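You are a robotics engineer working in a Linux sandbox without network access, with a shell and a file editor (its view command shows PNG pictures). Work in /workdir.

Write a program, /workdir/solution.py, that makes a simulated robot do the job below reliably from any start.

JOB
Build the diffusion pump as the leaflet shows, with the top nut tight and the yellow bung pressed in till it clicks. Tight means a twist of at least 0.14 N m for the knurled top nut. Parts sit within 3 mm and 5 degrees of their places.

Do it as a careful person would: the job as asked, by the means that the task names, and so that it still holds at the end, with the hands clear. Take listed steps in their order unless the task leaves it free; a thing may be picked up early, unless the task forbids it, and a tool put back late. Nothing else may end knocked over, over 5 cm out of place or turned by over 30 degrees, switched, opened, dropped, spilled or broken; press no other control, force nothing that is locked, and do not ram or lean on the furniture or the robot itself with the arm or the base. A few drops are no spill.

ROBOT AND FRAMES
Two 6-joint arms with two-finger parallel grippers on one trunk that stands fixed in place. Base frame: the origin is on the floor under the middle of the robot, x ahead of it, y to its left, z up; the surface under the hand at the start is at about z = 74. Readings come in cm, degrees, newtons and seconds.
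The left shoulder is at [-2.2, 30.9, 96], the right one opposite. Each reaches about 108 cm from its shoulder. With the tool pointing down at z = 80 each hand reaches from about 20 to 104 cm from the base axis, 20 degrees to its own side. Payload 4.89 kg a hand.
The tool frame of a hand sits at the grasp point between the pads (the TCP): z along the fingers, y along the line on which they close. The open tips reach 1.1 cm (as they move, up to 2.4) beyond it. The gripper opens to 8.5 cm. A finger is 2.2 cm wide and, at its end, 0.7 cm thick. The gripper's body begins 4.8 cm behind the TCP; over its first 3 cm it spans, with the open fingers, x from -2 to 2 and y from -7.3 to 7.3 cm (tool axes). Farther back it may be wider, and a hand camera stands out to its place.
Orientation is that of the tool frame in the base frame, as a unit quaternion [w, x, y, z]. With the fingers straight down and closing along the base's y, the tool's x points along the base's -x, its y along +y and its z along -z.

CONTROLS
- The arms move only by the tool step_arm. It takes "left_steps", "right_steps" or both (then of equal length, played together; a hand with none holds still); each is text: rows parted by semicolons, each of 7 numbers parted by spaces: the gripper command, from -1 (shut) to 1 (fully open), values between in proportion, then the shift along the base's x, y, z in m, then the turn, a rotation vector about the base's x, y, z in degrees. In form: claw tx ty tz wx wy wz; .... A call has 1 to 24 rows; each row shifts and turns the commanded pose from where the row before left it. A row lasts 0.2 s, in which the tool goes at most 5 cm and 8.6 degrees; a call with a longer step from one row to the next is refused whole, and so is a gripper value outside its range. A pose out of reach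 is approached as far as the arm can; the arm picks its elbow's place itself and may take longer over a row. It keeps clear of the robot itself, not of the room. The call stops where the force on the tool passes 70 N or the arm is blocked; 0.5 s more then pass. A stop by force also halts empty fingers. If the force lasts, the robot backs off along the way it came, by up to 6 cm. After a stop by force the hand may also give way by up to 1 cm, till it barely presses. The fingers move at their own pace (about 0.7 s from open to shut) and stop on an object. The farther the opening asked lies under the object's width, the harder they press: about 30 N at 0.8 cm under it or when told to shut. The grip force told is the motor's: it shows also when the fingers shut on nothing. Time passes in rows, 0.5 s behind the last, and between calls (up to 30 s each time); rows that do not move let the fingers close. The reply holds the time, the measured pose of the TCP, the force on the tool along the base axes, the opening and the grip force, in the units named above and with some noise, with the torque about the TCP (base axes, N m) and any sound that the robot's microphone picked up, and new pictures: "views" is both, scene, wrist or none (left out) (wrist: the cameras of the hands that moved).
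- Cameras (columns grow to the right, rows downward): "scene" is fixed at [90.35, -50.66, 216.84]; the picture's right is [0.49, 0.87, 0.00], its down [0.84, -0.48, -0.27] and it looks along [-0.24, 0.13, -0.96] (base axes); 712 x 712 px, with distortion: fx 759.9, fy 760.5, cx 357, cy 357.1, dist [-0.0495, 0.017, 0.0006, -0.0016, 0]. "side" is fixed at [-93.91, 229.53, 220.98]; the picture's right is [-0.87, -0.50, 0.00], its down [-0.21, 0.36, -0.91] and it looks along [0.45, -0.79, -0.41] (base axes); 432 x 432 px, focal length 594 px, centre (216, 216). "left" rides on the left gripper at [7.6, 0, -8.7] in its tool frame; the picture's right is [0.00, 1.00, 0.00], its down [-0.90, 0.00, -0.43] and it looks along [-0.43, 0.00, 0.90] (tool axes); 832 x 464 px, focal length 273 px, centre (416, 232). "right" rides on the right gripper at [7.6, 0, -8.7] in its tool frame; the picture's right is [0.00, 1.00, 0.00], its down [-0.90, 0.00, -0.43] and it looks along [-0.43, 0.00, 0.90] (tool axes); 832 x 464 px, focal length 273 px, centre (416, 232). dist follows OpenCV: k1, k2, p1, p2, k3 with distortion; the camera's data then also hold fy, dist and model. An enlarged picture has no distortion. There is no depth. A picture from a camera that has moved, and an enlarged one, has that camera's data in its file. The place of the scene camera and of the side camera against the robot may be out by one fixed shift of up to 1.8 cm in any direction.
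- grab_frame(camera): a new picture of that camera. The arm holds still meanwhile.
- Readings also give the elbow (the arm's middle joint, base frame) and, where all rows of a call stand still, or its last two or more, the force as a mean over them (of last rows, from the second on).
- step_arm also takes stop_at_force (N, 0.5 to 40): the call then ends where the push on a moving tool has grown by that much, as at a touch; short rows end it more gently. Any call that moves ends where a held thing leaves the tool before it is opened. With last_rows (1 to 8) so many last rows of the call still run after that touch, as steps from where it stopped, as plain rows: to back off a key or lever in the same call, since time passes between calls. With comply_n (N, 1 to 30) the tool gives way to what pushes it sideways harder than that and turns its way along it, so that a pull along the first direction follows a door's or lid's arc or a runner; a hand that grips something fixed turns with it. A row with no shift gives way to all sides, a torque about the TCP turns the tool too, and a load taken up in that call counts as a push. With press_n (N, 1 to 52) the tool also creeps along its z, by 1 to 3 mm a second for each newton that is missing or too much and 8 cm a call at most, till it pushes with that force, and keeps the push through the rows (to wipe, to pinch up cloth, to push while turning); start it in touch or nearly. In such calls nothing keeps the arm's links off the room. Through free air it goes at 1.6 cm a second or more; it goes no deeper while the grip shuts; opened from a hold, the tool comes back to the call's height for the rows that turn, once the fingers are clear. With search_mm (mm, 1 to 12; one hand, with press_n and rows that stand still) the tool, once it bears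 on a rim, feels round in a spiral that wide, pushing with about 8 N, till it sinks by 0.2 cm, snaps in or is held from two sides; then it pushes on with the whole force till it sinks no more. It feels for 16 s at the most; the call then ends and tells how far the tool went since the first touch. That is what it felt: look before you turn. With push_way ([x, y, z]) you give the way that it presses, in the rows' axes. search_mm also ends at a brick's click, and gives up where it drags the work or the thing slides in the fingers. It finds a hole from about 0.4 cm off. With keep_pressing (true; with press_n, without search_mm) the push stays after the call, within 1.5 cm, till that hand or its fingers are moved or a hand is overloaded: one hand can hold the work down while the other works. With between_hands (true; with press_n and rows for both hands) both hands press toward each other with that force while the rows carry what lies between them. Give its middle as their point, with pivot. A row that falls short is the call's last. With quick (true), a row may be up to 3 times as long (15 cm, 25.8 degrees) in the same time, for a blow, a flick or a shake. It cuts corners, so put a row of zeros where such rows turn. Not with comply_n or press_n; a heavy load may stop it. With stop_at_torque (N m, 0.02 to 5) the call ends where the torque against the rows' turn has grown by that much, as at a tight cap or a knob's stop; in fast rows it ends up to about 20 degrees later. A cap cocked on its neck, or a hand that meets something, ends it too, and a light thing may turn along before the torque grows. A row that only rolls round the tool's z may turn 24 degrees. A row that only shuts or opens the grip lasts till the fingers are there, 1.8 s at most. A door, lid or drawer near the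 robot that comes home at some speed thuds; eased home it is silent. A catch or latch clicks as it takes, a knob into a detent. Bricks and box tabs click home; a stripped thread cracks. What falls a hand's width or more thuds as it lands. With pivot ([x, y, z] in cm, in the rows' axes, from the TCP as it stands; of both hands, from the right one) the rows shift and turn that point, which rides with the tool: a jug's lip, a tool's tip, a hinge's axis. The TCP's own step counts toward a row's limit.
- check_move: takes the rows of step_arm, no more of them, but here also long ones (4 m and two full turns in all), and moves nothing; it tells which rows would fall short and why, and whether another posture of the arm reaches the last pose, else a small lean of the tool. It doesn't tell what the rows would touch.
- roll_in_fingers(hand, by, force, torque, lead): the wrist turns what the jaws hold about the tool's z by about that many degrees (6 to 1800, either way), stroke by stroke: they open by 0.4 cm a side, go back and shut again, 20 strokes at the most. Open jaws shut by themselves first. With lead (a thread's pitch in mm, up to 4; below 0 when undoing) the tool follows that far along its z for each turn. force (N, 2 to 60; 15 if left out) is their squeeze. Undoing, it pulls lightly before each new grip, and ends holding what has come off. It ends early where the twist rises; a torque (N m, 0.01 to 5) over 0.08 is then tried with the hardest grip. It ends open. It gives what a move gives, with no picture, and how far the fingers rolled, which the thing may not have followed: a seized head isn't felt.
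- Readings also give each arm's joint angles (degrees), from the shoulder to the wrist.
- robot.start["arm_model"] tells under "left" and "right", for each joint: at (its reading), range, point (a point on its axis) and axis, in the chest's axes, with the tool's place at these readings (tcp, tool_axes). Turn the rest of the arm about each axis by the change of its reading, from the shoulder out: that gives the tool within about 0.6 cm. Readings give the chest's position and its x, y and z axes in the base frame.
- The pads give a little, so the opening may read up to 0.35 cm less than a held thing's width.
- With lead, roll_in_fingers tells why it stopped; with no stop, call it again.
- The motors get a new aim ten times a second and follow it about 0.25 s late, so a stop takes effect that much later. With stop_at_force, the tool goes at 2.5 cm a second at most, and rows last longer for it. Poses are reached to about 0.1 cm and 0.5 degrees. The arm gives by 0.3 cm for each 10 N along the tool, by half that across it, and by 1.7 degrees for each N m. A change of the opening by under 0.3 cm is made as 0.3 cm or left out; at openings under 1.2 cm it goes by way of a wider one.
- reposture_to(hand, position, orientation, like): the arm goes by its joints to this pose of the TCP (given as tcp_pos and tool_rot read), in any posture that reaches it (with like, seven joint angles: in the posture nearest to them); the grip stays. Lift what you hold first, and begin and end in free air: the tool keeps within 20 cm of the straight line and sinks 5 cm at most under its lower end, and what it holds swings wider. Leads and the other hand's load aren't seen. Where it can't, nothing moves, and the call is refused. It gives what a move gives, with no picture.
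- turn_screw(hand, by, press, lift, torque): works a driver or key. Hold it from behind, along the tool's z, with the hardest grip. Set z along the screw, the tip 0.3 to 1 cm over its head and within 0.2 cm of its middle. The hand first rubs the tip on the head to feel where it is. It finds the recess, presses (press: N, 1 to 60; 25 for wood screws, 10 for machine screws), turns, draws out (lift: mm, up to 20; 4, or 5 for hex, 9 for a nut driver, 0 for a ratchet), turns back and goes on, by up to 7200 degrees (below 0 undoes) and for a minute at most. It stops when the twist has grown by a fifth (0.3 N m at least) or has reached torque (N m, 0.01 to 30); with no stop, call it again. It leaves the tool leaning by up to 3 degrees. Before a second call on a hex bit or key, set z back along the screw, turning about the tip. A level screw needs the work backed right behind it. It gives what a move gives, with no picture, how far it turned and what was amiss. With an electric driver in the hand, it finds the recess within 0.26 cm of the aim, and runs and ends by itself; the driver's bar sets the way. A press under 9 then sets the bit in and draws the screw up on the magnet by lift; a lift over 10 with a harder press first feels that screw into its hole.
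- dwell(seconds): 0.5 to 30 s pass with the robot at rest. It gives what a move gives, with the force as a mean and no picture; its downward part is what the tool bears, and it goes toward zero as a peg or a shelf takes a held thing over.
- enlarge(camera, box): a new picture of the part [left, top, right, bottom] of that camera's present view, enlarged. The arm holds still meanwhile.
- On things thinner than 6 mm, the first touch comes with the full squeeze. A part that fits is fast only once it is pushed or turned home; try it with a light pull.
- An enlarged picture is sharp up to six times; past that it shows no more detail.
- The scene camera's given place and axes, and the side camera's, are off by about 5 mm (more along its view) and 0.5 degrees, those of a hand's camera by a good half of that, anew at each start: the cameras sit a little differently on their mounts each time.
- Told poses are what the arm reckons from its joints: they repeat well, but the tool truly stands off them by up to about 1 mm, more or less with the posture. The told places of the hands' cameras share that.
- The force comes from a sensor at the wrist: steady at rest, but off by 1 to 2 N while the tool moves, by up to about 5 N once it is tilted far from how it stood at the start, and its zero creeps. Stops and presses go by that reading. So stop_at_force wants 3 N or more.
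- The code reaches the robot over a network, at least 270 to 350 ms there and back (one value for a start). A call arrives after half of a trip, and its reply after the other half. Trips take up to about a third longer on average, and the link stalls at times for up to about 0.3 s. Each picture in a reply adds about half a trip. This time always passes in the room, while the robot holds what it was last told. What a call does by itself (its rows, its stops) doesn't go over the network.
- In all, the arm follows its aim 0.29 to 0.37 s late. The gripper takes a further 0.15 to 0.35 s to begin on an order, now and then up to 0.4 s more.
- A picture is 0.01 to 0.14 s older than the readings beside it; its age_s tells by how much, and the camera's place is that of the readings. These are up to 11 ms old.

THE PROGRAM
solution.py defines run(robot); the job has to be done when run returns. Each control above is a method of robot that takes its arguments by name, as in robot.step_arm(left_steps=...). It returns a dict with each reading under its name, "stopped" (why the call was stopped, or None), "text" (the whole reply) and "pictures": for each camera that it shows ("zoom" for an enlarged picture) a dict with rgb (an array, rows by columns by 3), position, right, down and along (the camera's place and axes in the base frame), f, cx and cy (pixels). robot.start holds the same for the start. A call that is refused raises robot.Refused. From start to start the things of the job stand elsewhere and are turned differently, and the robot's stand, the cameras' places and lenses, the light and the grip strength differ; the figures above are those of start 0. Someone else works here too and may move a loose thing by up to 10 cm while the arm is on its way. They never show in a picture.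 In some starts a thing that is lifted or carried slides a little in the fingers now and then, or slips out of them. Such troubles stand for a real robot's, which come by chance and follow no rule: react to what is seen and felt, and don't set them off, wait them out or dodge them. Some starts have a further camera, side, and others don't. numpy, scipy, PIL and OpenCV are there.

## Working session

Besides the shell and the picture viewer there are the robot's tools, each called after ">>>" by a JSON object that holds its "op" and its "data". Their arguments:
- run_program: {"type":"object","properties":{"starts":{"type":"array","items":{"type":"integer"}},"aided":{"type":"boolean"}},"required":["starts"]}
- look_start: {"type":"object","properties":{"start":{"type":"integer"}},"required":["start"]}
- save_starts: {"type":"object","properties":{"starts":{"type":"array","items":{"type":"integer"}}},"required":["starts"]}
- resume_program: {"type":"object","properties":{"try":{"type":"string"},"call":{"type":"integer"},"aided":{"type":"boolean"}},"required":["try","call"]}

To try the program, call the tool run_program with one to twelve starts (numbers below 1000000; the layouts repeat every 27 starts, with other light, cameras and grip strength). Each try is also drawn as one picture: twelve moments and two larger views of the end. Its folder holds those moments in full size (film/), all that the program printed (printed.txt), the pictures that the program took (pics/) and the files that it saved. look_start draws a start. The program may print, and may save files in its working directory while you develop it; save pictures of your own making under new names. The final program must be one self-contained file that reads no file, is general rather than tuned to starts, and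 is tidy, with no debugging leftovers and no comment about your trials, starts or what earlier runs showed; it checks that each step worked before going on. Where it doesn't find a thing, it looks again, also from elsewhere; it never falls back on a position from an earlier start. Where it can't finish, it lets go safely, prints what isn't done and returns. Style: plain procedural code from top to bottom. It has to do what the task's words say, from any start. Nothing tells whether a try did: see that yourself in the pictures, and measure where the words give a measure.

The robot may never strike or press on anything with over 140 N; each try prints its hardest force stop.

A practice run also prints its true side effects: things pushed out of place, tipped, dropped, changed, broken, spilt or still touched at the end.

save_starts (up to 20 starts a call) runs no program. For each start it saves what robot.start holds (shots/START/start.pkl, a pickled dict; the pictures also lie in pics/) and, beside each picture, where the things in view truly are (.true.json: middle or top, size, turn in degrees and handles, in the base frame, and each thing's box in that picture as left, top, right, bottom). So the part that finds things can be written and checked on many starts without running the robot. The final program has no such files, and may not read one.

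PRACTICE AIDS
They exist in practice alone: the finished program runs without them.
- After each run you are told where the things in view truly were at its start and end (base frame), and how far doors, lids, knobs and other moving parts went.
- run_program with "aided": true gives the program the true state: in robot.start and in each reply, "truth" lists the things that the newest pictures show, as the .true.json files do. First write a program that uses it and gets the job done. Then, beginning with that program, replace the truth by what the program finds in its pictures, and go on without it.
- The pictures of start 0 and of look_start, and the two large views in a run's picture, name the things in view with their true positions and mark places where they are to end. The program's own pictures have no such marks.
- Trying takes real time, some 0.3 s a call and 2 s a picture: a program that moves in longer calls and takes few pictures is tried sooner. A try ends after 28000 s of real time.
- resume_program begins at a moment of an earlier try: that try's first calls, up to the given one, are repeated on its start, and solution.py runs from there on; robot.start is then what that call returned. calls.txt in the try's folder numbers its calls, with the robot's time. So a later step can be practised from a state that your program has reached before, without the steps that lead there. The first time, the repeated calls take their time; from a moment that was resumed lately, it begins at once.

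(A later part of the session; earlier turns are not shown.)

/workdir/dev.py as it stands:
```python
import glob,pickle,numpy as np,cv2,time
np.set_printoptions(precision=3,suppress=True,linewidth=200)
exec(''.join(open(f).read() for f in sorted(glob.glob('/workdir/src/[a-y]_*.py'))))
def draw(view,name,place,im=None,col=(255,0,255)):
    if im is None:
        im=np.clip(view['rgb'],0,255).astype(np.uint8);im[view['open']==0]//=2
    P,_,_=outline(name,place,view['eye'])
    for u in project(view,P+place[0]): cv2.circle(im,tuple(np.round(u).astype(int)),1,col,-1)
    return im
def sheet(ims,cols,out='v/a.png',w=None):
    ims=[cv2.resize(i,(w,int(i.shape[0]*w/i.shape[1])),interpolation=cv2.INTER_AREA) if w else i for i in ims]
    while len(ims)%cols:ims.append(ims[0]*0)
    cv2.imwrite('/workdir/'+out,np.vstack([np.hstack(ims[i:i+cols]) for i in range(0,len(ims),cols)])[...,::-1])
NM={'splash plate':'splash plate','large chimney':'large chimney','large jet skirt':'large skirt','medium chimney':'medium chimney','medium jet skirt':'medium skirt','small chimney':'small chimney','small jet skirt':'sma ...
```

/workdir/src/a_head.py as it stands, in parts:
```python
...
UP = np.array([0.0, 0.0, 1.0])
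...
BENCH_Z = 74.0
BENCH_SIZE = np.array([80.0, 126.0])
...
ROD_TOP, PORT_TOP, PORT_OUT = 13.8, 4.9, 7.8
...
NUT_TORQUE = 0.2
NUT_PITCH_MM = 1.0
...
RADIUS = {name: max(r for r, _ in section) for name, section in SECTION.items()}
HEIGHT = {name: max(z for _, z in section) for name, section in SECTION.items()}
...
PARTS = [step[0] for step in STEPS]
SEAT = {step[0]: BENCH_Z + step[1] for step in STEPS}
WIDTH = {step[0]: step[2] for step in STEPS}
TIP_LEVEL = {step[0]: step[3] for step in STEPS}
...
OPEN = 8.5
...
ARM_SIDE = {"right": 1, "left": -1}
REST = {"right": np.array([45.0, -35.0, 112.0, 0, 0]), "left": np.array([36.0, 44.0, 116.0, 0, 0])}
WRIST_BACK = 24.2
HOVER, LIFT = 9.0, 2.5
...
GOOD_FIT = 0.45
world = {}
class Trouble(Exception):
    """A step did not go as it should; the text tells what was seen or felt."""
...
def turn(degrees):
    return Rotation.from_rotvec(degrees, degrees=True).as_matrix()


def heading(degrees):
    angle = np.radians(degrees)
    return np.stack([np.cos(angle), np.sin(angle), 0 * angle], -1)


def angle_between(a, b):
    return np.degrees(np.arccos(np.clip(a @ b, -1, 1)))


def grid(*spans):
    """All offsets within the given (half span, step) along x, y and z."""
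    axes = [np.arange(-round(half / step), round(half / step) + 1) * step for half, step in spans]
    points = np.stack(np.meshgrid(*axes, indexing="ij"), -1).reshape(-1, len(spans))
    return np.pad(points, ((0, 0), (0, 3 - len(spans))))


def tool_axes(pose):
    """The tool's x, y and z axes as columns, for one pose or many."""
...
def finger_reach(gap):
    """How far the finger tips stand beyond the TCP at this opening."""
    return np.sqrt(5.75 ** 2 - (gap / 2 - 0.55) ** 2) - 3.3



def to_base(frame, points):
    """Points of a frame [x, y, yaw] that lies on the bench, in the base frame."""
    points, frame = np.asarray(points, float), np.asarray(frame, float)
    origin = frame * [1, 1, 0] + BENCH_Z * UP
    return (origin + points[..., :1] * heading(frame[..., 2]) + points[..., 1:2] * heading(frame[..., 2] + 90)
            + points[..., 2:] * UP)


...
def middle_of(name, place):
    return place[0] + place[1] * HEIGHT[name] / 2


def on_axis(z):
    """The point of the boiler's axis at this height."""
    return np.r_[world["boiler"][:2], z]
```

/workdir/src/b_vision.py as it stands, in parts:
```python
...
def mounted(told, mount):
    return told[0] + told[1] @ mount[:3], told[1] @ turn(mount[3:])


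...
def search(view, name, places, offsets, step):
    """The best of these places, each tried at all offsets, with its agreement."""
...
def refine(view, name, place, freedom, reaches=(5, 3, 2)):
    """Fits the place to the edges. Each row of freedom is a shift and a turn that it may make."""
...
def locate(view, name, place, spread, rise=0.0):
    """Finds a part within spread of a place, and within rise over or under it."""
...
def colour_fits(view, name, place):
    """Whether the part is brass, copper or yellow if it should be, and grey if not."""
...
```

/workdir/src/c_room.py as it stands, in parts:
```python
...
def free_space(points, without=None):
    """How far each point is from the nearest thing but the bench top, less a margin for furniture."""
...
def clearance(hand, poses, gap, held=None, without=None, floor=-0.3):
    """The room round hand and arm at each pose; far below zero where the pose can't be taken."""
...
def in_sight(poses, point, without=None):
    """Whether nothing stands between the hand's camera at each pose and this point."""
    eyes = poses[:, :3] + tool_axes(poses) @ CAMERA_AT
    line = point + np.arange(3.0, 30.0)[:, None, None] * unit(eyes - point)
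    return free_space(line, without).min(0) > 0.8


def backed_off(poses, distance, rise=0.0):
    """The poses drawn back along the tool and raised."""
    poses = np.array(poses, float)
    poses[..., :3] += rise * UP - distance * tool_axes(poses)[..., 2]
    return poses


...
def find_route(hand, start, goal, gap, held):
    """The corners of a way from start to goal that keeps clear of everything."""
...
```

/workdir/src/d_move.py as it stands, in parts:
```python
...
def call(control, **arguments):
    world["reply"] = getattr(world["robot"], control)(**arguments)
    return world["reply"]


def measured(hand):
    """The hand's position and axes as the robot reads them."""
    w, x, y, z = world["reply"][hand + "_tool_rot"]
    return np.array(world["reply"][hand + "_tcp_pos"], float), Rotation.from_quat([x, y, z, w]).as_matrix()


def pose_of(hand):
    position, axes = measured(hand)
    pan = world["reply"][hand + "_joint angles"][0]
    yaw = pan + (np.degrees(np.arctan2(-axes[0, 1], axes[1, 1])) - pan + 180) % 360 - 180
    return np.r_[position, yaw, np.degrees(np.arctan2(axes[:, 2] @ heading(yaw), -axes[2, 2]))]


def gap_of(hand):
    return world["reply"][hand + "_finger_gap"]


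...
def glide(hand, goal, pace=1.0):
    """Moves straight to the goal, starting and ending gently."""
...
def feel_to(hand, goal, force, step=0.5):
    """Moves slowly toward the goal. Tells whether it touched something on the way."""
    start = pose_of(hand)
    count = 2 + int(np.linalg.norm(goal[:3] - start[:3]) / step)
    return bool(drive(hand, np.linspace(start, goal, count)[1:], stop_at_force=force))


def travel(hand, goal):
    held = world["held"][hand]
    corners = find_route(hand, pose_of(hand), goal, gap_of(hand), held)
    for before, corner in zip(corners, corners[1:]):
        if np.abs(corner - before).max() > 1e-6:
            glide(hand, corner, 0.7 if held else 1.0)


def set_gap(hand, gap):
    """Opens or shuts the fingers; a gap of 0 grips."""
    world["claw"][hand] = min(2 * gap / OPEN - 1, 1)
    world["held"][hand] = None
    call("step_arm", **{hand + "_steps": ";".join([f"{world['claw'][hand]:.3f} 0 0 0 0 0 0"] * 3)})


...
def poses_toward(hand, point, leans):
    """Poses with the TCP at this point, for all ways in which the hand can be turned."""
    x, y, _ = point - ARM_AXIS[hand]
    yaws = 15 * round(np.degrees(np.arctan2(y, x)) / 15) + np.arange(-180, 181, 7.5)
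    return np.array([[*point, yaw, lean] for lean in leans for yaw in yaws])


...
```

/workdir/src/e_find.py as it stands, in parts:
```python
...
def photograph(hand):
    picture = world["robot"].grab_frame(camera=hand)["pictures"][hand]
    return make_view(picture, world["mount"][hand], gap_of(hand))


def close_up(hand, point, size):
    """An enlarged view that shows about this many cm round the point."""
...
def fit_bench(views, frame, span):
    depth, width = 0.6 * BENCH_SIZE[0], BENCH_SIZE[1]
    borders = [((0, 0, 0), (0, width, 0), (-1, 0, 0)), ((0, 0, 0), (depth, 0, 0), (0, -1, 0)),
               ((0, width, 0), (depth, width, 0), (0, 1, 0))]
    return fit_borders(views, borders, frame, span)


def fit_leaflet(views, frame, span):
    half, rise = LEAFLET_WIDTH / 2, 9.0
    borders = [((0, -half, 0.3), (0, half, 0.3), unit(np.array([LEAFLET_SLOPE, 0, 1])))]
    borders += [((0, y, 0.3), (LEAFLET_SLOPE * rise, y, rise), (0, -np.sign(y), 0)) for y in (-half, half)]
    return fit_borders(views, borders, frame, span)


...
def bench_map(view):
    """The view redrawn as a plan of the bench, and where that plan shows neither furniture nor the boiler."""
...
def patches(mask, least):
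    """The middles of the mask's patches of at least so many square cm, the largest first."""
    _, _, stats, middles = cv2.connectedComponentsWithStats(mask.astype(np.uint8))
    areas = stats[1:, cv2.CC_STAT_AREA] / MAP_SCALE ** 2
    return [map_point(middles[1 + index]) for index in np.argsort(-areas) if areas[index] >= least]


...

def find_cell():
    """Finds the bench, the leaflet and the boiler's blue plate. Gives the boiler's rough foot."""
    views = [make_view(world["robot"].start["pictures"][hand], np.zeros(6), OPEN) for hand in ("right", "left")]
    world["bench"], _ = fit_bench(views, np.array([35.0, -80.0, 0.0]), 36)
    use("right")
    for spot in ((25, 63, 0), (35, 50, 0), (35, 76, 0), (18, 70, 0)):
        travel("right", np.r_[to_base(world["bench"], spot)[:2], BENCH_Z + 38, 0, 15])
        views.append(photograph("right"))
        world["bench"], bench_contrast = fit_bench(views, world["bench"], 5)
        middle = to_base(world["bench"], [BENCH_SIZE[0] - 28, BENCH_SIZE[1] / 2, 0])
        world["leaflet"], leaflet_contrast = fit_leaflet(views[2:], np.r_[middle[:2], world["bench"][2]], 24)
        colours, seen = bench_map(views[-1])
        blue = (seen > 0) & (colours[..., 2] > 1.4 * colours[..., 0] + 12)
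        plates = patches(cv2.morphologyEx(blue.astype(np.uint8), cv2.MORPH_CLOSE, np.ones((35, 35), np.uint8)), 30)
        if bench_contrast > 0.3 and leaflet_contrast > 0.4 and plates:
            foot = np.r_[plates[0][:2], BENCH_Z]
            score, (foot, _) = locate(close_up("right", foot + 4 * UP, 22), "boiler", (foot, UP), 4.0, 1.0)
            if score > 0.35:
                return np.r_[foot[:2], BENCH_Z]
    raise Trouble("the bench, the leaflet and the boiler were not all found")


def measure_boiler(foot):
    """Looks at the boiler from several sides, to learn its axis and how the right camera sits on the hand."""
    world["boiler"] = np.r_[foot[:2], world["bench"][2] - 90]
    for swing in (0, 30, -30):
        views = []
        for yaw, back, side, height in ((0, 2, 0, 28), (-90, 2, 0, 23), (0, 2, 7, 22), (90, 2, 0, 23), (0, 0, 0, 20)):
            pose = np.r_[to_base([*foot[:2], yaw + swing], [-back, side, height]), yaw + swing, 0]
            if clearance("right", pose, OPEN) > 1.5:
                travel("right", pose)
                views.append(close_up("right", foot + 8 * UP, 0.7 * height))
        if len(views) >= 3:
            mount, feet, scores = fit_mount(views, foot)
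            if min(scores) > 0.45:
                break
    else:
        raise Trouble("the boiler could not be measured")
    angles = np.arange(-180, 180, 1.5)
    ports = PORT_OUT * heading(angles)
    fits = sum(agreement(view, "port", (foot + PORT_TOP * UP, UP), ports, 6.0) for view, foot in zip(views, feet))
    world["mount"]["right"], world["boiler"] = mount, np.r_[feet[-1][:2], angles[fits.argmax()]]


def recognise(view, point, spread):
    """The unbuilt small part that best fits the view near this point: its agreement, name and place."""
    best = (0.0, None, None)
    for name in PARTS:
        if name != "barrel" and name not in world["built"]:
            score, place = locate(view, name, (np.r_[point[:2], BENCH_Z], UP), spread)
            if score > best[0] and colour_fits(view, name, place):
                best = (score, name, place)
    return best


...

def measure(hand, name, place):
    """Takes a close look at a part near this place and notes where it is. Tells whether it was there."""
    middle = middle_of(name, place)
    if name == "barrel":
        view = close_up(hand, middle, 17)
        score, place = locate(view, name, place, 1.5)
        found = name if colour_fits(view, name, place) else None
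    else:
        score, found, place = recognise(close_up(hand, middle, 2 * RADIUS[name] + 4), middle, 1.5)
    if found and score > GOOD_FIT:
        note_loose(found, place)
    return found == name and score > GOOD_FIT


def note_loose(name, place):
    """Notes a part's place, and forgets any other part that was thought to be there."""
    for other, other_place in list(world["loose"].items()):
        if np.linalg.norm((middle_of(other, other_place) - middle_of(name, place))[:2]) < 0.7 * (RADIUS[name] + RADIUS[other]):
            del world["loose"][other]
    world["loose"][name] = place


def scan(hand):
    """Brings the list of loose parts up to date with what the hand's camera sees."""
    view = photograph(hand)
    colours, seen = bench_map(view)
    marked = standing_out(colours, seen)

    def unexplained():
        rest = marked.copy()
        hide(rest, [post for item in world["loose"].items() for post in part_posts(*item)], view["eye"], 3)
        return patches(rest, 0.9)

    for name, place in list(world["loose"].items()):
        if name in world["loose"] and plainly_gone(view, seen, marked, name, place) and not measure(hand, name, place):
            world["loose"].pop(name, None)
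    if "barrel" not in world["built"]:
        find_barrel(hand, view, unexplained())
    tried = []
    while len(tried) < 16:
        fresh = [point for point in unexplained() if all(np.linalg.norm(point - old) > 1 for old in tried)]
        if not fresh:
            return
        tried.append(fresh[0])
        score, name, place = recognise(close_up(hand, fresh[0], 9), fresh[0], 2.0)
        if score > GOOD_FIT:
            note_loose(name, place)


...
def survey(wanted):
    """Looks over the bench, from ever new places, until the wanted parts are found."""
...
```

View /workdir/v/a.png

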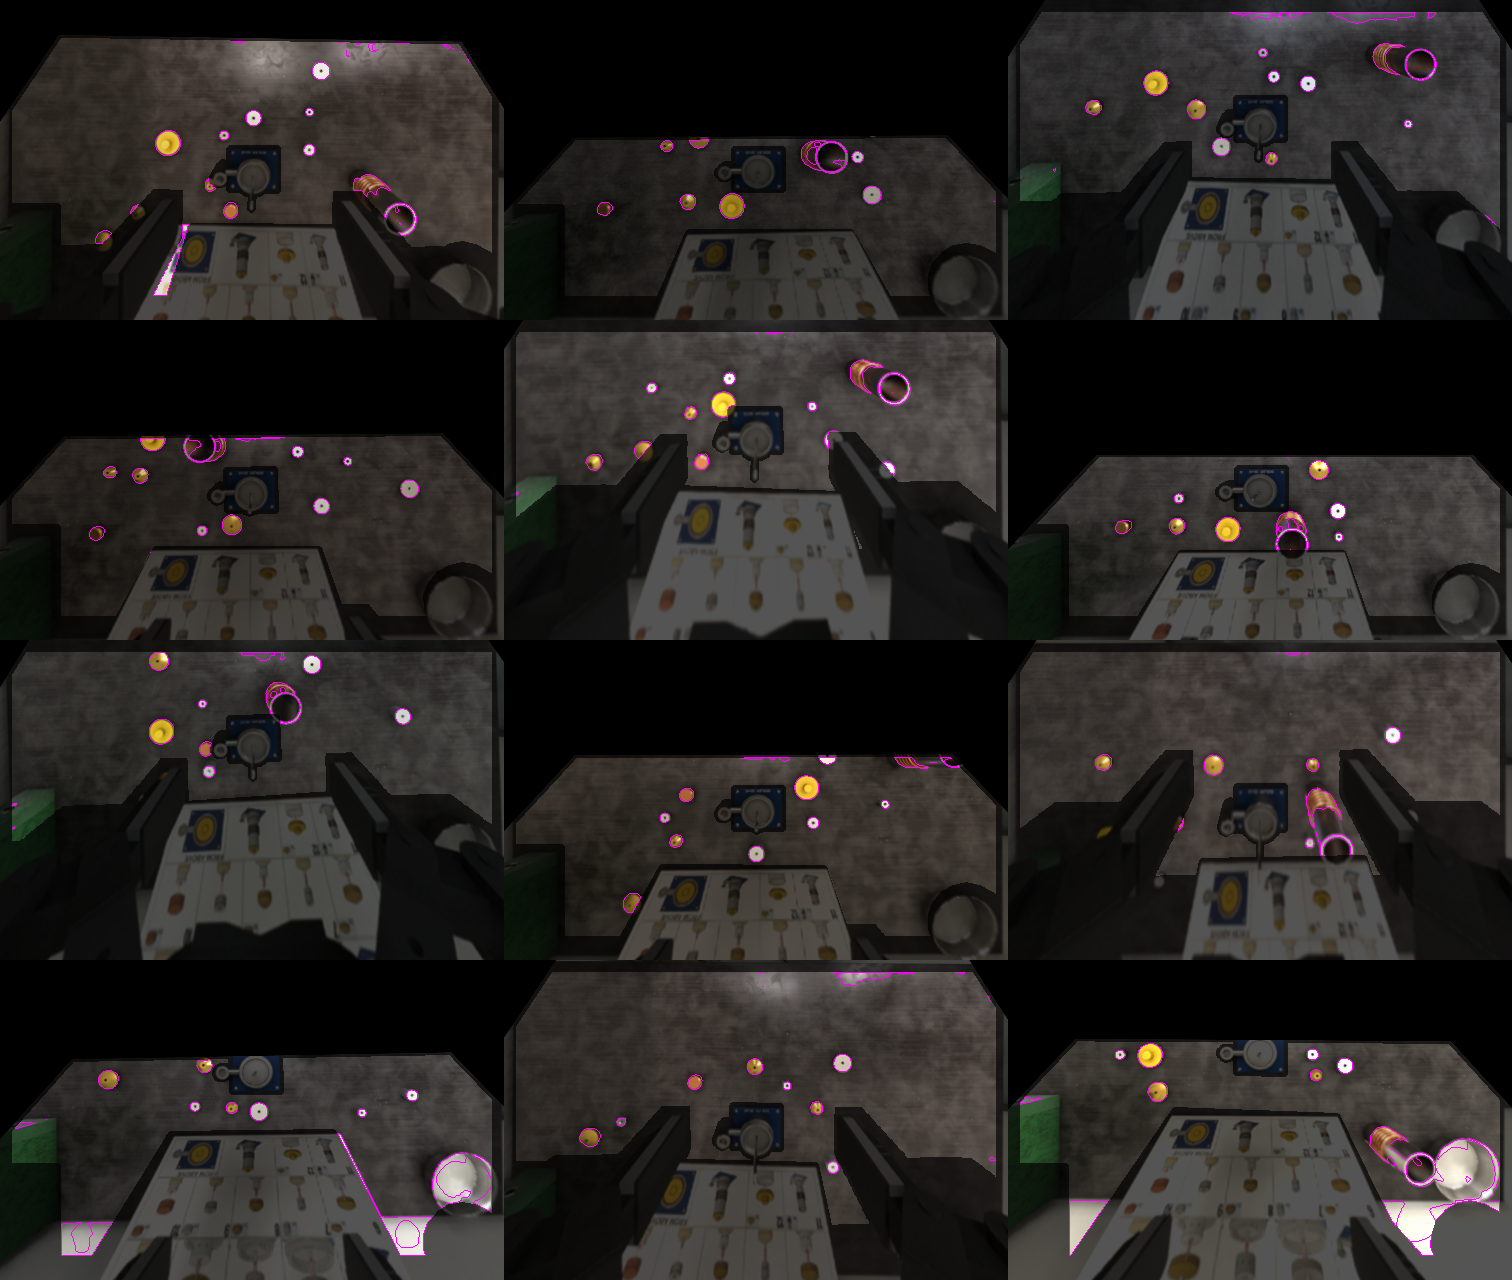

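```bash
cd /workdir && python3 - <<'E'
p='src/a_head.py';s=open(p).read()
s=s.replace('np.array([45.0, -35.0, 112.0, 0, 0]), "left": np.array([36.0, 44.0, 116.0, 0, 0])','np.array([36.0, -36.0, 116.0, 0, 0]), "left": np.array([36.0, 44.0, 116.0, 0, 0])')
open(p,'w').write(s)
p='src/e_find.py';s=open(p).read()
a=s.index('def find_cell');b=s.index('def measure_boiler')
s=s[:a]+'''def find_cell():
    """Finds the bench, the leaflet and the boiler. Gives the right hand's views of them and the boiler's rough foot."""
    views = []
    for hand in ("left", "right"):
        glide(hand, REST[hand])
        views.append(photograph(hand))
    world["bench"], _ = fit_bench(views, np.array([35.0, -80.0, 0.0]), 36)
    for spot in ((25, 63, 0), (35, 50, 0), (35, 76, 0), (18, 70, 0)):
        travel("right", np.r_[to_base(world["bench"], spot)[:2], BENCH_Z + 38, 0, 25])
        views.append(photograph("right"))
        world["bench"], bench_contrast = fit_bench(views, world["bench"], 20)
        middle = to_base(world["bench"], [BENCH_SIZE[0] - 28, BENCH_SIZE[1] / 2, 0])
        world["leaflet"], leaflet_contrast = fit_leaflet(views[2:], np.r_[middle[:2], world["bench"][2]], 24)
        colours, seen = bench_map(views[-1])
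        blue = (seen > 0) & (colours[..., 2] > 1.4 * colours[..., 0] + 12)
        plates = patches(cv2.morphologyEx(blue.astype(np.uint8), cv2.MORPH_CLOSE, np.ones((35, 35), np.uint8)), 30)
        if bench_contrast > 0.3 and leaflet_contrast > 0.4 and plates:
            foot = np.r_[plates[0][:2], BENCH_Z]
            score, (foot, _) = locate(close_up("right", foot + 4 * UP, 22), "boiler", (foot, UP), 4.0, 1.0)
            if score > 0.35:
                return views[1:], np.r_[foot[:2], BENCH_Z]
    raise Trouble("the bench, the leaflet and the boiler were not all found")


def refit_cell(views):
    """Fits the bench and the leaflet again, now that the right camera's place is known."""
    for view in views:
        view["eye"], view["axes"] = mounted(view["told"], world["mount"]["right"])
    world["bench"], _ = fit_bench(views, world["bench"], 3)
    world["leaflet"], _ = fit_leaflet(views[1:], world["leaflet"], 3)


'''+s[b:]
s=s.replace('''def recognise(view, point, spread):
    """The unbuilt small part that best fits the view near this point: its agreement, name and place."""
    best = (0.0, None, None)
    for name in PARTS:
        if name != "barrel" and name not in world["built"]:
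            score, place = locate(view, name, (np.r_[point[:2], BENCH_Z], UP), spread)
            if score > best[0] and colour_fits(view, name, place):
                best = (score, name, place)
    return best
''','''def recognise(hand, point, names, size):
    """Takes a close look at this point and notes which of the parts is there. Gives its name, if any fits."""
    view = close_up(hand, point, size)
    rise = 0.0 if world["mount"][hand].any() else 1.0
    best = (GOOD_FIT, None, None)
    for name in names:
        score, place = locate(view, name, (np.r_[point[:2], BENCH_Z], UP), 1.8, rise)
        if score > best[0] and colour_fits(view, name, place):
            best = (score, name, (np.r_[place[0][:2], BENCH_Z], UP))
    if best[1]:
        note_loose(*best[1:])
    return best[1]


def small_parts():
    return [name for name in PARTS if name != "barrel" and name not in world["built"]]
''')
a=s.index('def measure(hand');b=s.index('def note_loose')
s=s[:a]+'''def measure(hand, name, place):
    """Takes a close look at a part near this place and notes where it is. Tells whether it was there."""
    if name == "barrel":
        return recognise(hand, middle_of(name, place), [name], 17) == name
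    return recognise(hand, middle_of(name, place), small_parts(), 2 * RADIUS[name] + 4) == name


'''+s[b:]
s=s.replace('''        score, name, place = recognise(close_up(hand, fresh[0], 9), fresh[0], 2.0)
        if score > GOOD_FIT:
            note_loose(name, place)
''','''        recognise(hand, fresh[0], small_parts(), 9)
''')
open(p,'w').write(s)
E
cat > src/f_handle.py <<'E'


# ---------------------------------------------------------------- picking up and setting down

def grip_poses(hand, name, place, leans):
    """The poses at which the hand can grip a part that lies at this place."""
    poses = poses_toward(hand, place[0] + TIP_LEVEL[name] * UP, leans)
    sine = np.sin(np.radians(poses[:, 4:]))
    poses[:, :3] += 1.1 * abs(sine) * UP + 0.8 * sine * heading(poses[:, 3])
    return backed_off(poses, finger_reach(WIDTH[name]))


def approach_room(hand, poses, gap, name):
    """The least room on the way down to each pose and up again."""
    way = [backed_off(poses, back, rise) for back in (0, 1.5, 3.5, 6, HOVER) for rise in (0, LIFT)]
    return clearance(hand, way, gap, without=name).min(0)


def choose_grip(name):
    """The hand, pose and opening that suit the part best: the right hand from straight above, if it can."""
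    place = world["loose"][name]
    choices = []
    for hand, leans, extra in (("right", (0,), 0), ("right", (15, 30, 45, -15, -30, -45), 60), ("left", (0, 15, 30, 45, -30, -45), 150)):
        if choices and min(choices, key=lambda choice: choice[0])[0] < extra:
            break
        poses = grip_poses(hand, name, place, leans)
        blind = ~in_sight(backed_off(poses, HOVER), middle_of(name, place), name)
        for slack in (2.4, 1.3):
            gap = min(WIDTH[name] + slack, OPEN)
            room = approach_room(hand, poses, gap, name)
            cost = (extra + 50 * np.maximum(1.3 - room, 0) + 12 * (2.4 - slack) + 150 * blind
                    + abs(poses[:, 4]) + abs(poses[:, 3]) / 10)
            choices += [(cost[index], hand, poses[index], gap) for index in np.flatnonzero(room > 0.15)]
    return min(choices, key=lambda choice: choice[0])[1:] if choices else None


def hover_over(name):
    """Brings a hand over the part and measures it there. Gives the hand and its pose for the grip."""
    for _ in range(5):
        survey([name])
        if name not in world["loose"]:
            raise Trouble("it is nowhere to be seen")
        choice = choose_grip(name)
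        if choice is None:
            raise Trouble("no hand can get at it")
        hand, pose, gap = choice
        planned = world["loose"][name]
        use(hand)
        set_gap(hand, gap)
        travel(hand, backed_off(pose, HOVER))
        scan(hand)
        if name not in world["loose"] or not measure(hand, name, world["loose"][name]):
            world["loose"].pop(name, None)
            world["last seen"][name] = planned[0]
            continue
        shift = world["loose"][name][0] - planned[0]
        pose = pose + np.r_[shift, 0, 0]
        if np.linalg.norm(shift) < 1.2 and approach_room(hand, pose[None], gap, name)[0] > 0.05:
            return hand, pose
    raise Trouble("it could not be made out from close by")


def pick_up(name):
    """Grips the part and lifts it. Gives the hand that holds it."""
    hand, pose = hover_over(name)
    foot, axis = world["loose"][name]
    glide(hand, backed_off(pose, HOVER))
    touched = feel_to(hand, backed_off(pose, 0.8), 5) or feel_to(hand, pose, 5, 0.2)
    if touched and np.linalg.norm(pose_of(hand)[:3] - pose[:3]) > 0.25:
        glide(hand, backed_off(pose, HOVER), 0.5)
        raise Trouble("the fingers met something on the way down")
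    opening = gap_of(hand)
    set_gap(hand, 0)
    if abs(gap_of(hand) - WIDTH[name] + 0.05) > 0.3:
        found = gap_of(hand)
        set_gap(hand, opening)
        glide(hand, backed_off(pose, HOVER), 0.5)
        raise Trouble(f"the fingers shut to {found:.1f} cm, which is not its width")
    position, axes = measured(hand)
    world["held"][hand] = name, (foot - position) @ axes * [1, 0, 1], axis @ axes
    del world["loose"][name]
    glide(hand, backed_off(pose, 0, LIFT), 0.4)
    glide(hand, backed_off(pose, HOVER, LIFT), 0.6)
    return hand


def measure_held(hand):
    """Finds how the part sits in the fingers now."""
    name, foot, axis = world["held"][hand]
    position, axes = measured(hand)
    place = position + axes @ foot, axes @ axis
    if name == "barrel":
        view = close_up(hand, place[0] + 9.5 * place[1], 15)
    else:
        view = close_up(hand, middle_of(name, place), 2 * RADIUS[name] + 3)
    shifts, nod = np.pad(axes.T, ((0, 0), (0, 3))), np.r_[0, 0, 0, 3 * axes[:, 1]]
    _, steady = search(view, name, [place], grid((0.4, 0.04), (0.2, 0.04)) @ axes.T, 0.05)
    steady_score, steady = refine(view, name, steady, shifts[:2])
    pivot = position + axes[:, 2] * (finger_reach(WIDTH[name]) - 0.7)
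    tilts = [turn(angle * axes[:, 1]) for angle in np.arange(-36, 37, 3 if name == "barrel" else 6)]
    _, slid = search(view, name, [(pivot + tilt @ (place[0] - pivot), tilt @ place[1]) for tilt in tilts],
                     grid((1.5, 0.1), (0.15 if world["mount"][hand].any() else 0.6, 0.15), (1.6, 0.16)) @ axes.T, 0.1)
    score, slid = max((refine(view, name, start, np.vstack([shifts, nod]), (8, 5, 3, 2)) for start in (steady, slid)),
                      key=lambda fit: fit[0])
    moved = abs((slid[0] - steady[0]) @ axes[:, 2]) > 0.22 or angle_between(slid[1], steady[1]) > (0.7 if name == "barrel" else 2.5)
    if not (score > steady_score + 0.12 or moved and score > steady_score):
        score, slid = steady_score, steady
    if score < 0.3:
        raise Trouble("it can't be made out in the fingers")
    world["held"][hand] = name, (slid[0] - position) @ axes, slid[1] @ axes


def carrying(hand, point, yaw=None):
    """The poses, or the one at this yaw, at which the held part stands upright with its foot at the point."""
    _, foot, axis = world["held"][hand]
    lean = np.degrees(np.arctan2(-axis[0], -axis[2]))
    poses = poses_toward(hand, point, [lean]) if yaw is None else np.r_[point, yaw, lean]
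    poses[..., :3] -= tool_axes(poses) @ foot
    return poses


def free_spot(hand, name):
    """A spot and a yaw at which the hand can stand the part where the right hand can take it from above."""
    spots = to_base(world["bench"], grid((18, 3), (36, 3)) + [30, BENCH_SIZE[1] / 2, 0])
    spots = spots[free_space(spots + UP) > RADIUS[name] + 5]
    ways = np.linalg.norm(spots - pose_of(hand)[:3], axis=1) + 1.5 * np.linalg.norm(spots - on_axis(BENCH_Z), axis=1)
    for spot in spots[np.argsort(ways)]:
        regrips = grip_poses("right", name, (spot, UP), (0,))
        if (approach_room("right", regrips, OPEN, name) > 1.5).sum() >= 6:
            poses = carrying(hand, spot)
            cost = np.where(approach_room(hand, poses, OPEN, name) > 1.5, abs(poses[:, 3] - pose_of(hand)[3]), np.inf)
            if np.isfinite(cost.min()):
                return spot, poses[cost.argmin(), 3]
    raise Trouble("there is no free spot to stand it on")


def set_down(hand):
    """Stands the held part on a free spot of the bench and lets go."""
    name = world["held"][hand][0]
    spot, yaw = free_spot(hand, name)
    travel(hand, backed_off(carrying(hand, spot, yaw), HOVER, LIFT))
    try:
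        measure_held(hand)
    except Trouble as trouble:
        print(f"{name}: {trouble}")
    glide(hand, carrying(hand, spot + 2 * LIFT * UP, yaw), 0.6)
    if not feel_to(hand, carrying(hand, spot + 1.0 * UP, yaw), 4):
        feel_to(hand, carrying(hand, spot - 1.0 * UP, yaw), 4, 0.12)
    set_gap(hand, WIDTH[name] + 2.4)
    world["loose"][name] = spot, UP
    glide(hand, backed_off(pose_of(hand), HOVER), 0.6)
E
cat > src/g_build.py <<'E'


# ---------------------------------------------------------------- building

def entry_height(name):
    """The height at which the part's foot first meets the pump."""
    return max([BENCH_Z + ROD_TOP] + [SEAT[built] + HEIGHT[built] for built in world["built"]])


def lowest_foot(name):
    """How low the hand takes the part's foot: to its seat, its thread or its catch, unless the palm would meet the rod."""
    if name == "top nut":
        return BENCH_Z + ROD_TOP - 0.5
    if name == "bung":
        return entry_height(name) - 0.1
    palm_limit = BENCH_Z + ROD_TOP - 4.3 - (carrying("right", on_axis(0), 0)[2])
    return max(SEAT[name], palm_limit)


def held_foot():
    position, axes = measured("right")
    return position + axes @ world["held"]["right"][1]


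def choose_yaw(name):
    """The yaw at which the hand has room to lower the part on to the pump, as near to straight ahead as may be."""
    heights = np.linspace(lowest_foot(name), entry_height(name) + 3, 6)
    poses = np.stack([carrying("right", on_axis(z)) for z in heights])
    stack, world["built"], boiler = world["built"], [], world.pop("boiler")
    room = clearance("right", poses, min(WIDTH[name] + 1.4, OPEN)).min(0)
    world["built"], world["boiler"] = stack, boiler
    if room.max() < 0.3:
        raise Trouble("there is no room for the hand over the pump")
    return poses[0, (abs(poses[0, :, 3]) / 10 + 50 * np.maximum(1.5 - room, 0)).argmin(), 3]


def lower_on(name):
    """Lowers the held part over the rod, feeling for the pump, until it is as low as the hand can take it."""
    entry = entry_height(name)
    yaw = choose_yaw(name)
    travel("right", carrying("right", on_axis(entry + 3), yaw))
    for ahead, aside in ((0, 0), (0, 0), (0.15, 0), (-0.15, 0), (0, 0.13), (0, -0.13), (0.28, 0), (-0.28, 0)):
        measure_held("right")
        _, foot, axis = world["held"]["right"]
        if angle_between(axis, -UP) > 20 or abs(foot[0]) > 1.5 + 0.2 * HEIGHT[name]:
            raise Trouble("it has slid too far in the fingers")
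        lowest = lowest_foot(name)
        shift = ahead * heading(yaw) + aside * heading(yaw + 90)
        glide("right", carrying("right", on_axis(entry + 0.9) + shift, yaw), 0.4)
        stages = [(entry - 0.7, 0.13), (lowest + 0.6, 0.5), (lowest - 0.3, 0.13)]
        for z, step in stages:
            z = max(z, lowest - 0.3)
            if z < held_foot()[2] - 0.05 and feel_to("right", carrying("right", on_axis(z) + shift, yaw), 5, step):
                break
        if held_foot()[2] < lowest + (0.2 if name == "top nut" else 0.35):
            return
        print(f"{name}: caught {held_foot()[2] - lowest:.2f} cm too high")
        glide("right", carrying("right", on_axis(entry + 3) + shift, yaw), 0.4)
    raise Trouble("it does not go on")


def tighten_nut():
    """Rolls the nut down its thread until the twist has risen to the torque."""
    pose = np.r_[held_foot() * UP + on_axis(TIP_LEVEL["top nut"] + finger_reach(WIDTH["top nut"])), pose_of("right")[3], 0]
    set_gap("right", WIDTH["top nut"] + 0.9)
    glide("right", pose, 0.3)
    for _ in range(6):
        reply = call("roll_in_fingers", hand="right", by=1800, lead=NUT_PITCH_MM, torque=NUT_TORQUE, force=20)
        if "torque asked for" in str(reply["stopped"]):
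            return
    raise Trouble("it did not come tight")


def press_bung():
    """Presses the bung in until it clicks."""
    for force in (35, 45, 52):
        reply = call("step_arm", right_steps=";".join(["-1 0 0 0 0 0 0"] * 8), press_n=force, push_way=[0, 0, -1])
        if "snap" in reply["text"] or "click" in reply["text"]:
            return
    raise Trouble("it did not click")


def let_go(name):
    """Opens the fingers and lifts the hand off the pump."""
    set_gap("right", WIDTH[name] + 1.4)
    pose = pose_of("right")
    glide("right", np.r_[pose[:2], max(entry_height(name), SEAT[name] + HEIGHT[name]) + 6.5, pose[3:]], 0.6)
    set_gap("right", OPEN)


def seat_error(name):
    """How far the part is from its place on the pump, by the picture; None where it is not seen there."""
    seat = on_axis(SEAT[name])
    view = close_up("right", seat + 0.8 * HEIGHT[name] * UP, 18 if name == "barrel" else 2 * RADIUS[name] + 3.5)
    _, place = search(view, name, [(seat, UP)], grid((0.1, 0.05), (0.1, 0.05), (1.5, 0.05)), 0.05)
    score, (foot, _) = refine(view, name, place, FLOATING * [[0.02], [0.02], [1]])
    return foot - seat if score > 0.35 and colour_fits(view, name, (foot, UP)) else None


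def install(name):
    """Puts the part from the right hand in its place and checks it there."""
    lower_on(name)
    try:
        if name == "top nut":
            tighten_nut()
        if name == "bung":
            press_bung()
    finally:
        let_go(name)
    error = seat_error(name)
    if error is None or np.linalg.norm(error) > 0.28:
        world["last seen"][name] = on_axis(BENCH_Z)
        raise Trouble("it is not seen in its place")
    world["built"].append(name)


def fit_part(name):
    """Takes one part from the bench to its place, beginning anew after a mishap."""
    for _ in range(8):
        try:
            for hand in ("left", "right"):
                if world["held"][hand]:
                    set_down(hand)
            hand = pick_up(name)
            if hand == "right" and angle_between(world["held"][hand][2], -UP) < 2:
                install(name)
                return
        except Trouble as trouble:
            print(f"{name}: {trouble}")
    raise Trouble(f"the {name} could not be fitted")


def withdraw():
    """Stands down whatever is held and takes both hands away from the bench."""
    for hand in ("left", "right"):
        if world["held"][hand]:
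            set_down(hand)
        travel(hand, REST[hand])


def run(robot):
    hands = ("left", "right")
    world.update({"robot": robot, "reply": robot.start, "built": [], "loose": {}, "last seen": {},
                  "held": dict.fromkeys(hands), "claw": dict.fromkeys(hands, 1.0),
                  "mount": dict.fromkeys(hands, np.zeros(6))})
    try:
        views, foot = find_cell()
        measure_boiler(foot)
        refit_cell(views)
        survey(PARTS)
        for name in PARTS:
            fit_part(name)
            print(f"{name}: in place")
    except (Trouble, robot.Refused) as trouble:
        print(f"Stopped: {trouble}. Not done: {', '.join(name for name in PARTS if name not in world['built'])}.")
    try:
        if "bench" in world:
            withdraw()
    except (Trouble, robot.Refused) as trouble:
        print(f"The hands could not be withdrawn: {trouble}.")
E
cat > src/z_debug.py <<'E'


# ---- debug layer
import pickle, time, os, builtins
np.set_printoptions(precision=2, suppress=True, linewidth=200)
NM={'splash plate':'splash plate','large chimney':'large chimney','large jet skirt':'large skirt','medium chimney':'medium chimney','medium jet skirt':'medium skirt','small chimney':'small chimney','small jet skirt':'small skirt','copper cold cap':'cold cap','pump barrel':'barrel','knurled top nut':'top nut','inlet bung':'bung'}
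DBG={'truth':{},'n':0,'log':open('log.txt','w'),'calls':0}
def log(*a):
    builtins.print(f"[{DBG['calls']} {world['reply']['t']:.0f}]",*a,file=DBG['log'],flush=True)
def print(*a):
    log('>>',*a)
    if 'in place' not in str(a[0]): builtins.print(*a)
def tr(name):
    t=DBG['truth'].get(name); return '' if t is None else f"TRUE {t['centre']} {t['tilt']}"
class Spy:
    def __init__(s,r): s.r=r;s.start=r.start;s.Refused=r.Refused
    def __getattr__(s,k):
        def f(**kw):
            r=getattr(s.r,k)(**kw);DBG['calls']+=1
            for t in r.get('truth',[]) or []:
                n=NM.get(t['name'],t['name']);o=DBG['truth'].get(n)
                held=[h[0] for h in world['held'].values() if h]
                if o and n not in held and n!=DBG.get('part') and np.linalg.norm(np.subtract(o['centre'],t['centre']))>.3 and n not in world['built']: log('   truth moved',n,o['centre'],t['centre'],t['tilt'])
                DBG['truth'][n]=t
            heard=[l for l in r['text'].split('\n') if l.startswith('heard')]
            if r.get('stopped') or heard: log('   ',k,r.get('stopped'),heard,r.get('right_tcp_pos'),r.get('right_ft_force'),r.get('right_torque'),r.get('right_finger_gap'))
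            return r
        return f
_make_view=make_view
def make_view(picture,mount,gap):
    v=_make_view(picture,mount,gap);DBG['n']+=1;v['id']=DBG['n'];DBG['view']=v
    os.makedirs('views',exist_ok=True)
    pic={k:(cv2.imencode('.jpg',x[...,::-1],[1,96])[1] if k=='rgb' else x) for k,x in picture.items()}
    pickle.dump((pic,mount,gap,{k:x for k,x in world.items() if k not in('robot','solids','reply')},{k:x for k,x in world['reply'].items() if k not in('pictures','text','arm_model')},dict(DBG['truth'])),open(f"views/{DBG['n']:03d}.pkl",'wb'))
    return v
def wrap(fn,after):
    g=globals();f=g[fn]
    def w(*a,**k):
        r=f(*a,**k);after(r,*a,**k);return r
    g[fn]=w
SC=[]
wrap('refine',lambda r,v,n,*a,**k:SC.append((round(float(r[0]),2),n)))
def sc(top=3):
    s=sorted(SC,reverse=True)[:top] if top else list(SC);SC.clear();return f"v{DBG['n']} "+' '.join(f'{n}:{x}' for x,n in s)
wrap('fit_borders',lambda r,*a:log('borders',r[0],round(r[1],2)))
wrap('fit_mount',lambda r,*a:log('mount',r[0],r[1][-1],np.array(r[2]),sc()))
wrap('measure_boiler',lambda r,*a:log('boiler',world['boiler']))
wrap('recognise',lambda r,h,p,*a:log('  recognise',h,p,r,sc(),*((world['loose'][r][0],tr(r)) if r else ())))
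wrap('choose_grip',lambda r,n:log('grip',n,r))
wrap('look_at',lambda r,*a:log('look',pose_of(a[0]),r))
def _held(r,h):
    n,f,a=world['held'][h];p,A=measured(h)
    log('  held',n,f-[0,0,TIP_LEVEL[n]+finger_reach(WIDTH[n])],'tilt',round(float(np.degrees(np.arctan2(-a[0],-a[2]))),1),sc(0),'mid',p+A@(f+a*HEIGHT[n]/2),tr(n),'gap',gap_of(h))
wrap('measure_held',_held)
wrap('lower_on',lambda r,n:log('  lowered',n,held_foot(),round(lowest_foot(n),2),world['reply']['right_ft_force']))
wrap('seat_error',lambda r,n:log('  seat',n,r,sc(),tr(n)))
wrap('set_down',lambda r,h:log('  set down',pose_of(h)))
_fit=fit_part
def fit_part(n):
    DBG['part']=n;return _fit(n)
_run=run
def run(robot):
    t=time.time();_run(Spy(robot));builtins.print('built',len(world['built']),'t',world['reply']['t'],'views',DBG['n'],'real',round(time.time()-t))
E
cat > mk.sh <<'E'
#!/bin/sh
cd /workdir
if [ "$1" = final ]; then cat src/[a-y]_*.py > solution.py; else cat src/[a-z]_*.py > solution.py; fi
python3 -m py_compile solution.py && wc -l solution.py
E
chmod +x mk.sh; ./mk.sh
cat > t7.py <<'E'
from dev import *
M=pickle.load(open('mounts.pkl','rb'))
for s in range(12):
    L=pickle.load(open(f'runs/006_start{s}/log.pkl','rb'));t=time.time();T=L['truth'];b=M[s][1][2];lf=T['diffusion pump leaflet']
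    world.clear();world.update(built=[],loose={NM[k]:(np.r_[v['centre'][:2],74],UP) for k,v in T.items() if k in NM},bench=np.r_[b[:2]-[42.2,63.3],0],boiler=np.r_[b[:2],-90],leaflet=np.array([lf['centre'][0]-9.65,lf['centre'][1],lf['yaw']+90]))
    out=[]
    for n in PARTS:
        c=choose_grip(n)
        if c is None: out.append(n+' NONE')
        else:
            h,p,g=c;room=approach_room(h,p[None],g,n)[0]
            top=np.r_[b[:2],95,0,0] if h=='right' else REST['left']
            try: r=len(find_route(h,top,backed_off(p,HOVER),g,None))
            except Trouble: r='X'
            out.append(f"{h[0]}{p[3]:.0f}/{p[4]:.0f}{'n' if g<WIDTH[n]+2 else ''}({room:.1f},{r})")
        del world['loose'][n];world['built'].append(n)
    print(s,*out,round(time.time()-t,1))
E
python3 t7.py
```

```text
1302 solution.py
0 r0/0(7.8,2) r0/0(3.9,2) r0/0(3.8,2) r0/0(3.5,2) r0/0(3.2,2) r0/0(9.0,2) r-52/0(1.3,2) r0/0(2.2,2) r0/0(2.3,2) r0/0(14.1,2) r0/0(4.6,4) 0.6
1 r0/0(6.7,2) r0/0(9.7,2) r0/0(2.0,2) r22/0(1.3,4) r0/0(3.1,2) r0/0(5.4,4) r0/0(2.8,2) r0/0(4.1,2) r0/0(4.3,2) r0/0(5.1,2) r8/0(2.3,4) 0.7
2 r-15/0(1.3,2) r0/0(2.7,2) r15/0(1.4,2) r0/0(3.4,2) r0/0(1.5,2) r0/0(5.2,2) r-15/0(1.9,2) r0/0(9.2,2) r-60/0(1.0,4) r0/0(15.9,2) r0/0(3.0,4) 0.6
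3 r0/0(10.8,2) r0/0(6.4,2) r0/0(1.5,2) r0/0(3.7,2) r0/-15(1.6,2) r0/0(12.8,2) r0/-15(2.0,2) r0/0(3.6,2) r0/0(3.8,2) r0/0(6.1,2) r15/-15(1.5,4) 1.1
4 r0/0(5.7,2) r0/0(9.1,2) r0/0(5.1,2) r0/0(2.9,2) r0/0(2.3,2) r0/0(4.0,2) r0/0(1.7,2) r0/0(1.1,2) r0/0(3.4,2) r0/0(15.3,2) r15/0(1.3,4) 0.5
5 r0/0(6.9,2) r0/0(1.7,4) r0/0(3.3,2) r0/0(10.6,2) r0/0(4.5,2) r0/0(2.2,4) r0/0(4.6,2) r0/0(5.7,2) r0/0(8.0,2) r0/0(4.4,2) r0/0(3.2,4) 0.5
6 r0/0(2.3,4) r0/0(14.0,2) r0/0(2.1,2) r0/0(1.4,2) r0/0(2.9,2) r0/0(4.4,2) r68/30(1.6,4) r0/0(3.4,2) r-52/0(1.5,4) r0/0(7.6,2) r0/0(4.7,4) 0.6
7 r0/0(3.9,2) r-22/0(1.7,2) r30/30(1.5,2) r0/0(3.5,2) r8/-30(1.4,2) r8/0(1.8,2) r0/0(3.7,2) r0/0(3.3,2) r0/0(2.9,2) r0/0(19.0,2) r0/0(2.7,4) 0.8
8 r0/15(6.9,4) r0/0(10.6,2) r0/0(3.6,2) r0/0(1.5,4) r38/-45(1.1,2) r82/15(1.5,2) r8/15(1.3,4) r-15/30(2.2,2) r0/0(1.7,2) r0/0(5.8,2) r-82/15(1.5,2) 1.5
9 r30/0(1.7,2) r0/0(11.9,4) r0/0(4.2,2) r0/0(7.1,2) r45/0(1.5,2) r0/0(4.6,2) r0/0(2.7,2) r0/0(5.3,2) r0/0(2.8,2) r0/0(7.7,2) r0/0(5.3,4) 0.5
10 r0/0(8.2,2) r0/0(2.4,2) r0/0(1.4,2) r-15/0(1.4,2) r0/0(3.6,2) r0/0(4.8,2) r0/0(4.6,2) r0/-15(4.4,2) r0/0(3.4,2) r0/30(9.9,2) r38/45(1.3,4) 1.8
11 r0/0(4.2,2) r0/0(1.5,2) r0/0(4.4,2) r0/0(2.8,2) r0/0(2.7,2) r0/0(4.2,2) r0/0(3.8,2) r-45/0(1.4,2) r0/0(5.5,2) r0/15(2.8,2) r0/0(4.9,4) 0.6
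```

>>> {"op": "run_program", "data": {"starts": [0], "aided": true}}

```text
start 0: the program ran to its end; ended at 27 s after 14 calls; force stops 0; side effects: none; picture: runs/008_start0/film.png
truly, at the start (base frame, cm): splash plate middle [41.5, -14.3, 74.4], turned -28.0 degrees; large chimney middle [53.2, -31.1, 75.2], turned -137.0 degrees; large jet skirt middle [84.9, -68.6, 74.7], turned -70.0 degrees; medium chimney middle [60.9, -17.4, 75.1], turned 132.0 degrees; medium jet skirt middle [77.8, -60.0, 74.7], turned -1.0 degrees; small chimney middle [51.7, -17.4, 75.0], turned 76.0 degrees; small jet skirt middle [70.5, -41.7, 74.7], turned -50.0 degrees; copper cold cap middle [76.6, -36.6, 74.8], turned -46.0 degrees; pump barrel middle [69.3, -3.8, 80.2], turned -135.0 degrees; knurled top nut middle [57.9, -38.4, 74.6], turned 116.0 degrees; inlet bung middle [60.0, -52.5, 75.2], turned -130.0 degrees; cap middle [6.7, -64.5, 92.7], turned -171.0 degrees; lab bottle middle [6.7, -64.5, 86.6], turned -171.0 degrees
truly, at the end (base frame, cm): splash plate middle [41.5, -14.3, 74.4], turned -28.0 degrees; large chimney middle [53.2, -31.1, 75.2], turned -137.0 degrees; large jet skirt middle [84.9, -68.6, 74.7], turned -70.0 degrees; medium chimney middle [60.9, -17.4, 75.1], turned 132.0 degrees; medium jet skirt middle [77.8, -60.0, 74.7], turned -1.0 degrees; small chimney middle [51.7, -17.4, 75.0], turned 76.0 degrees; small jet skirt middle [70.5, -41.7, 74.7], turned -50.0 degrees; copper cold cap middle [76.6, -36.6, 74.8], turned -46.0 degrees; pump barrel middle [69.3, -3.8, 80.2], turned -135.0 degrees; knurled top nut middle [57.9, -38.4, 74.6], turned 116.0 degrees; inlet bung middle [60.0, -52.5, 75.2],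 turned -130.0 degrees
Stopped: the bench, the leaflet and the boiler were not all found. Not done: splash plate, large chimney, large skirt, medium chimney, medium skirt, small chimney, small skirt, top nut, cold cap, barrel, bung.
built 0 t 26.9 views 6 real 14
```

```bash
cd /workdir && cat runs/008_start0/log.txt; ls runs/008_start0 runs/008_start0/views; cat >> dev.py <<'E'
def load(run,k):
    pic,mount,gap,w,reply,truth=pickle.load(open(f'/workdir/runs/{run}/views/{k:03d}.pkl','rb'))
    pic['rgb']=cv2.imdecode(pic['rgb'],1)[...,::-1]
    world.clear();world.update(w);world['reply']=reply
    return make_view(pic,mount,gap),truth
def rgb(v): return np.clip(v['rgb'],0,255).astype(np.uint8)
E
python3 -c "
from dev import *
sheet([rgb(load('008_start0',k)[0]) for k in range(1,7)],3,w=500)"
```

```text
[4 7] borders [ 24.8 -95.2   0.4] 0.26
[6 10] borders [ 24.75 -95.2    0.4 ] 0.26
[6 10] borders [ 80.81 -31.39  -0.  ] 0.79
[8 14] borders [ 24.55 -95.2    0.4 ] 0.29
[8 14] borders [ 80.76 -31.39  -0.  ] 0.78
[10 18] borders [ 43.4 -93.6  -0.9] 0.16
[10 18] borders [ 80.83 -31.42  -0.2 ] 0.78
[12 21] borders [ 63.2  -94.65   0.7 ] 0.15
[12 21] borders [104.68  -5.32   6.1 ] 0.19
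[12 21] >> Stopped: the bench, the leaflet and the boiler were not all found. Not done: splash plate, large chimney, large skirt, medium chimney, medium skirt, small chimney, small skirt, top nut, cold cap, barrel, bung.
runs/008_start0:
calls.txt
film
film.png
log.txt
pics
printed.txt
solution.py
views

runs/008_start0/views:
001.pkl
002.pkl
003.pkl
004.pkl
005.pkl
006.pkl
```

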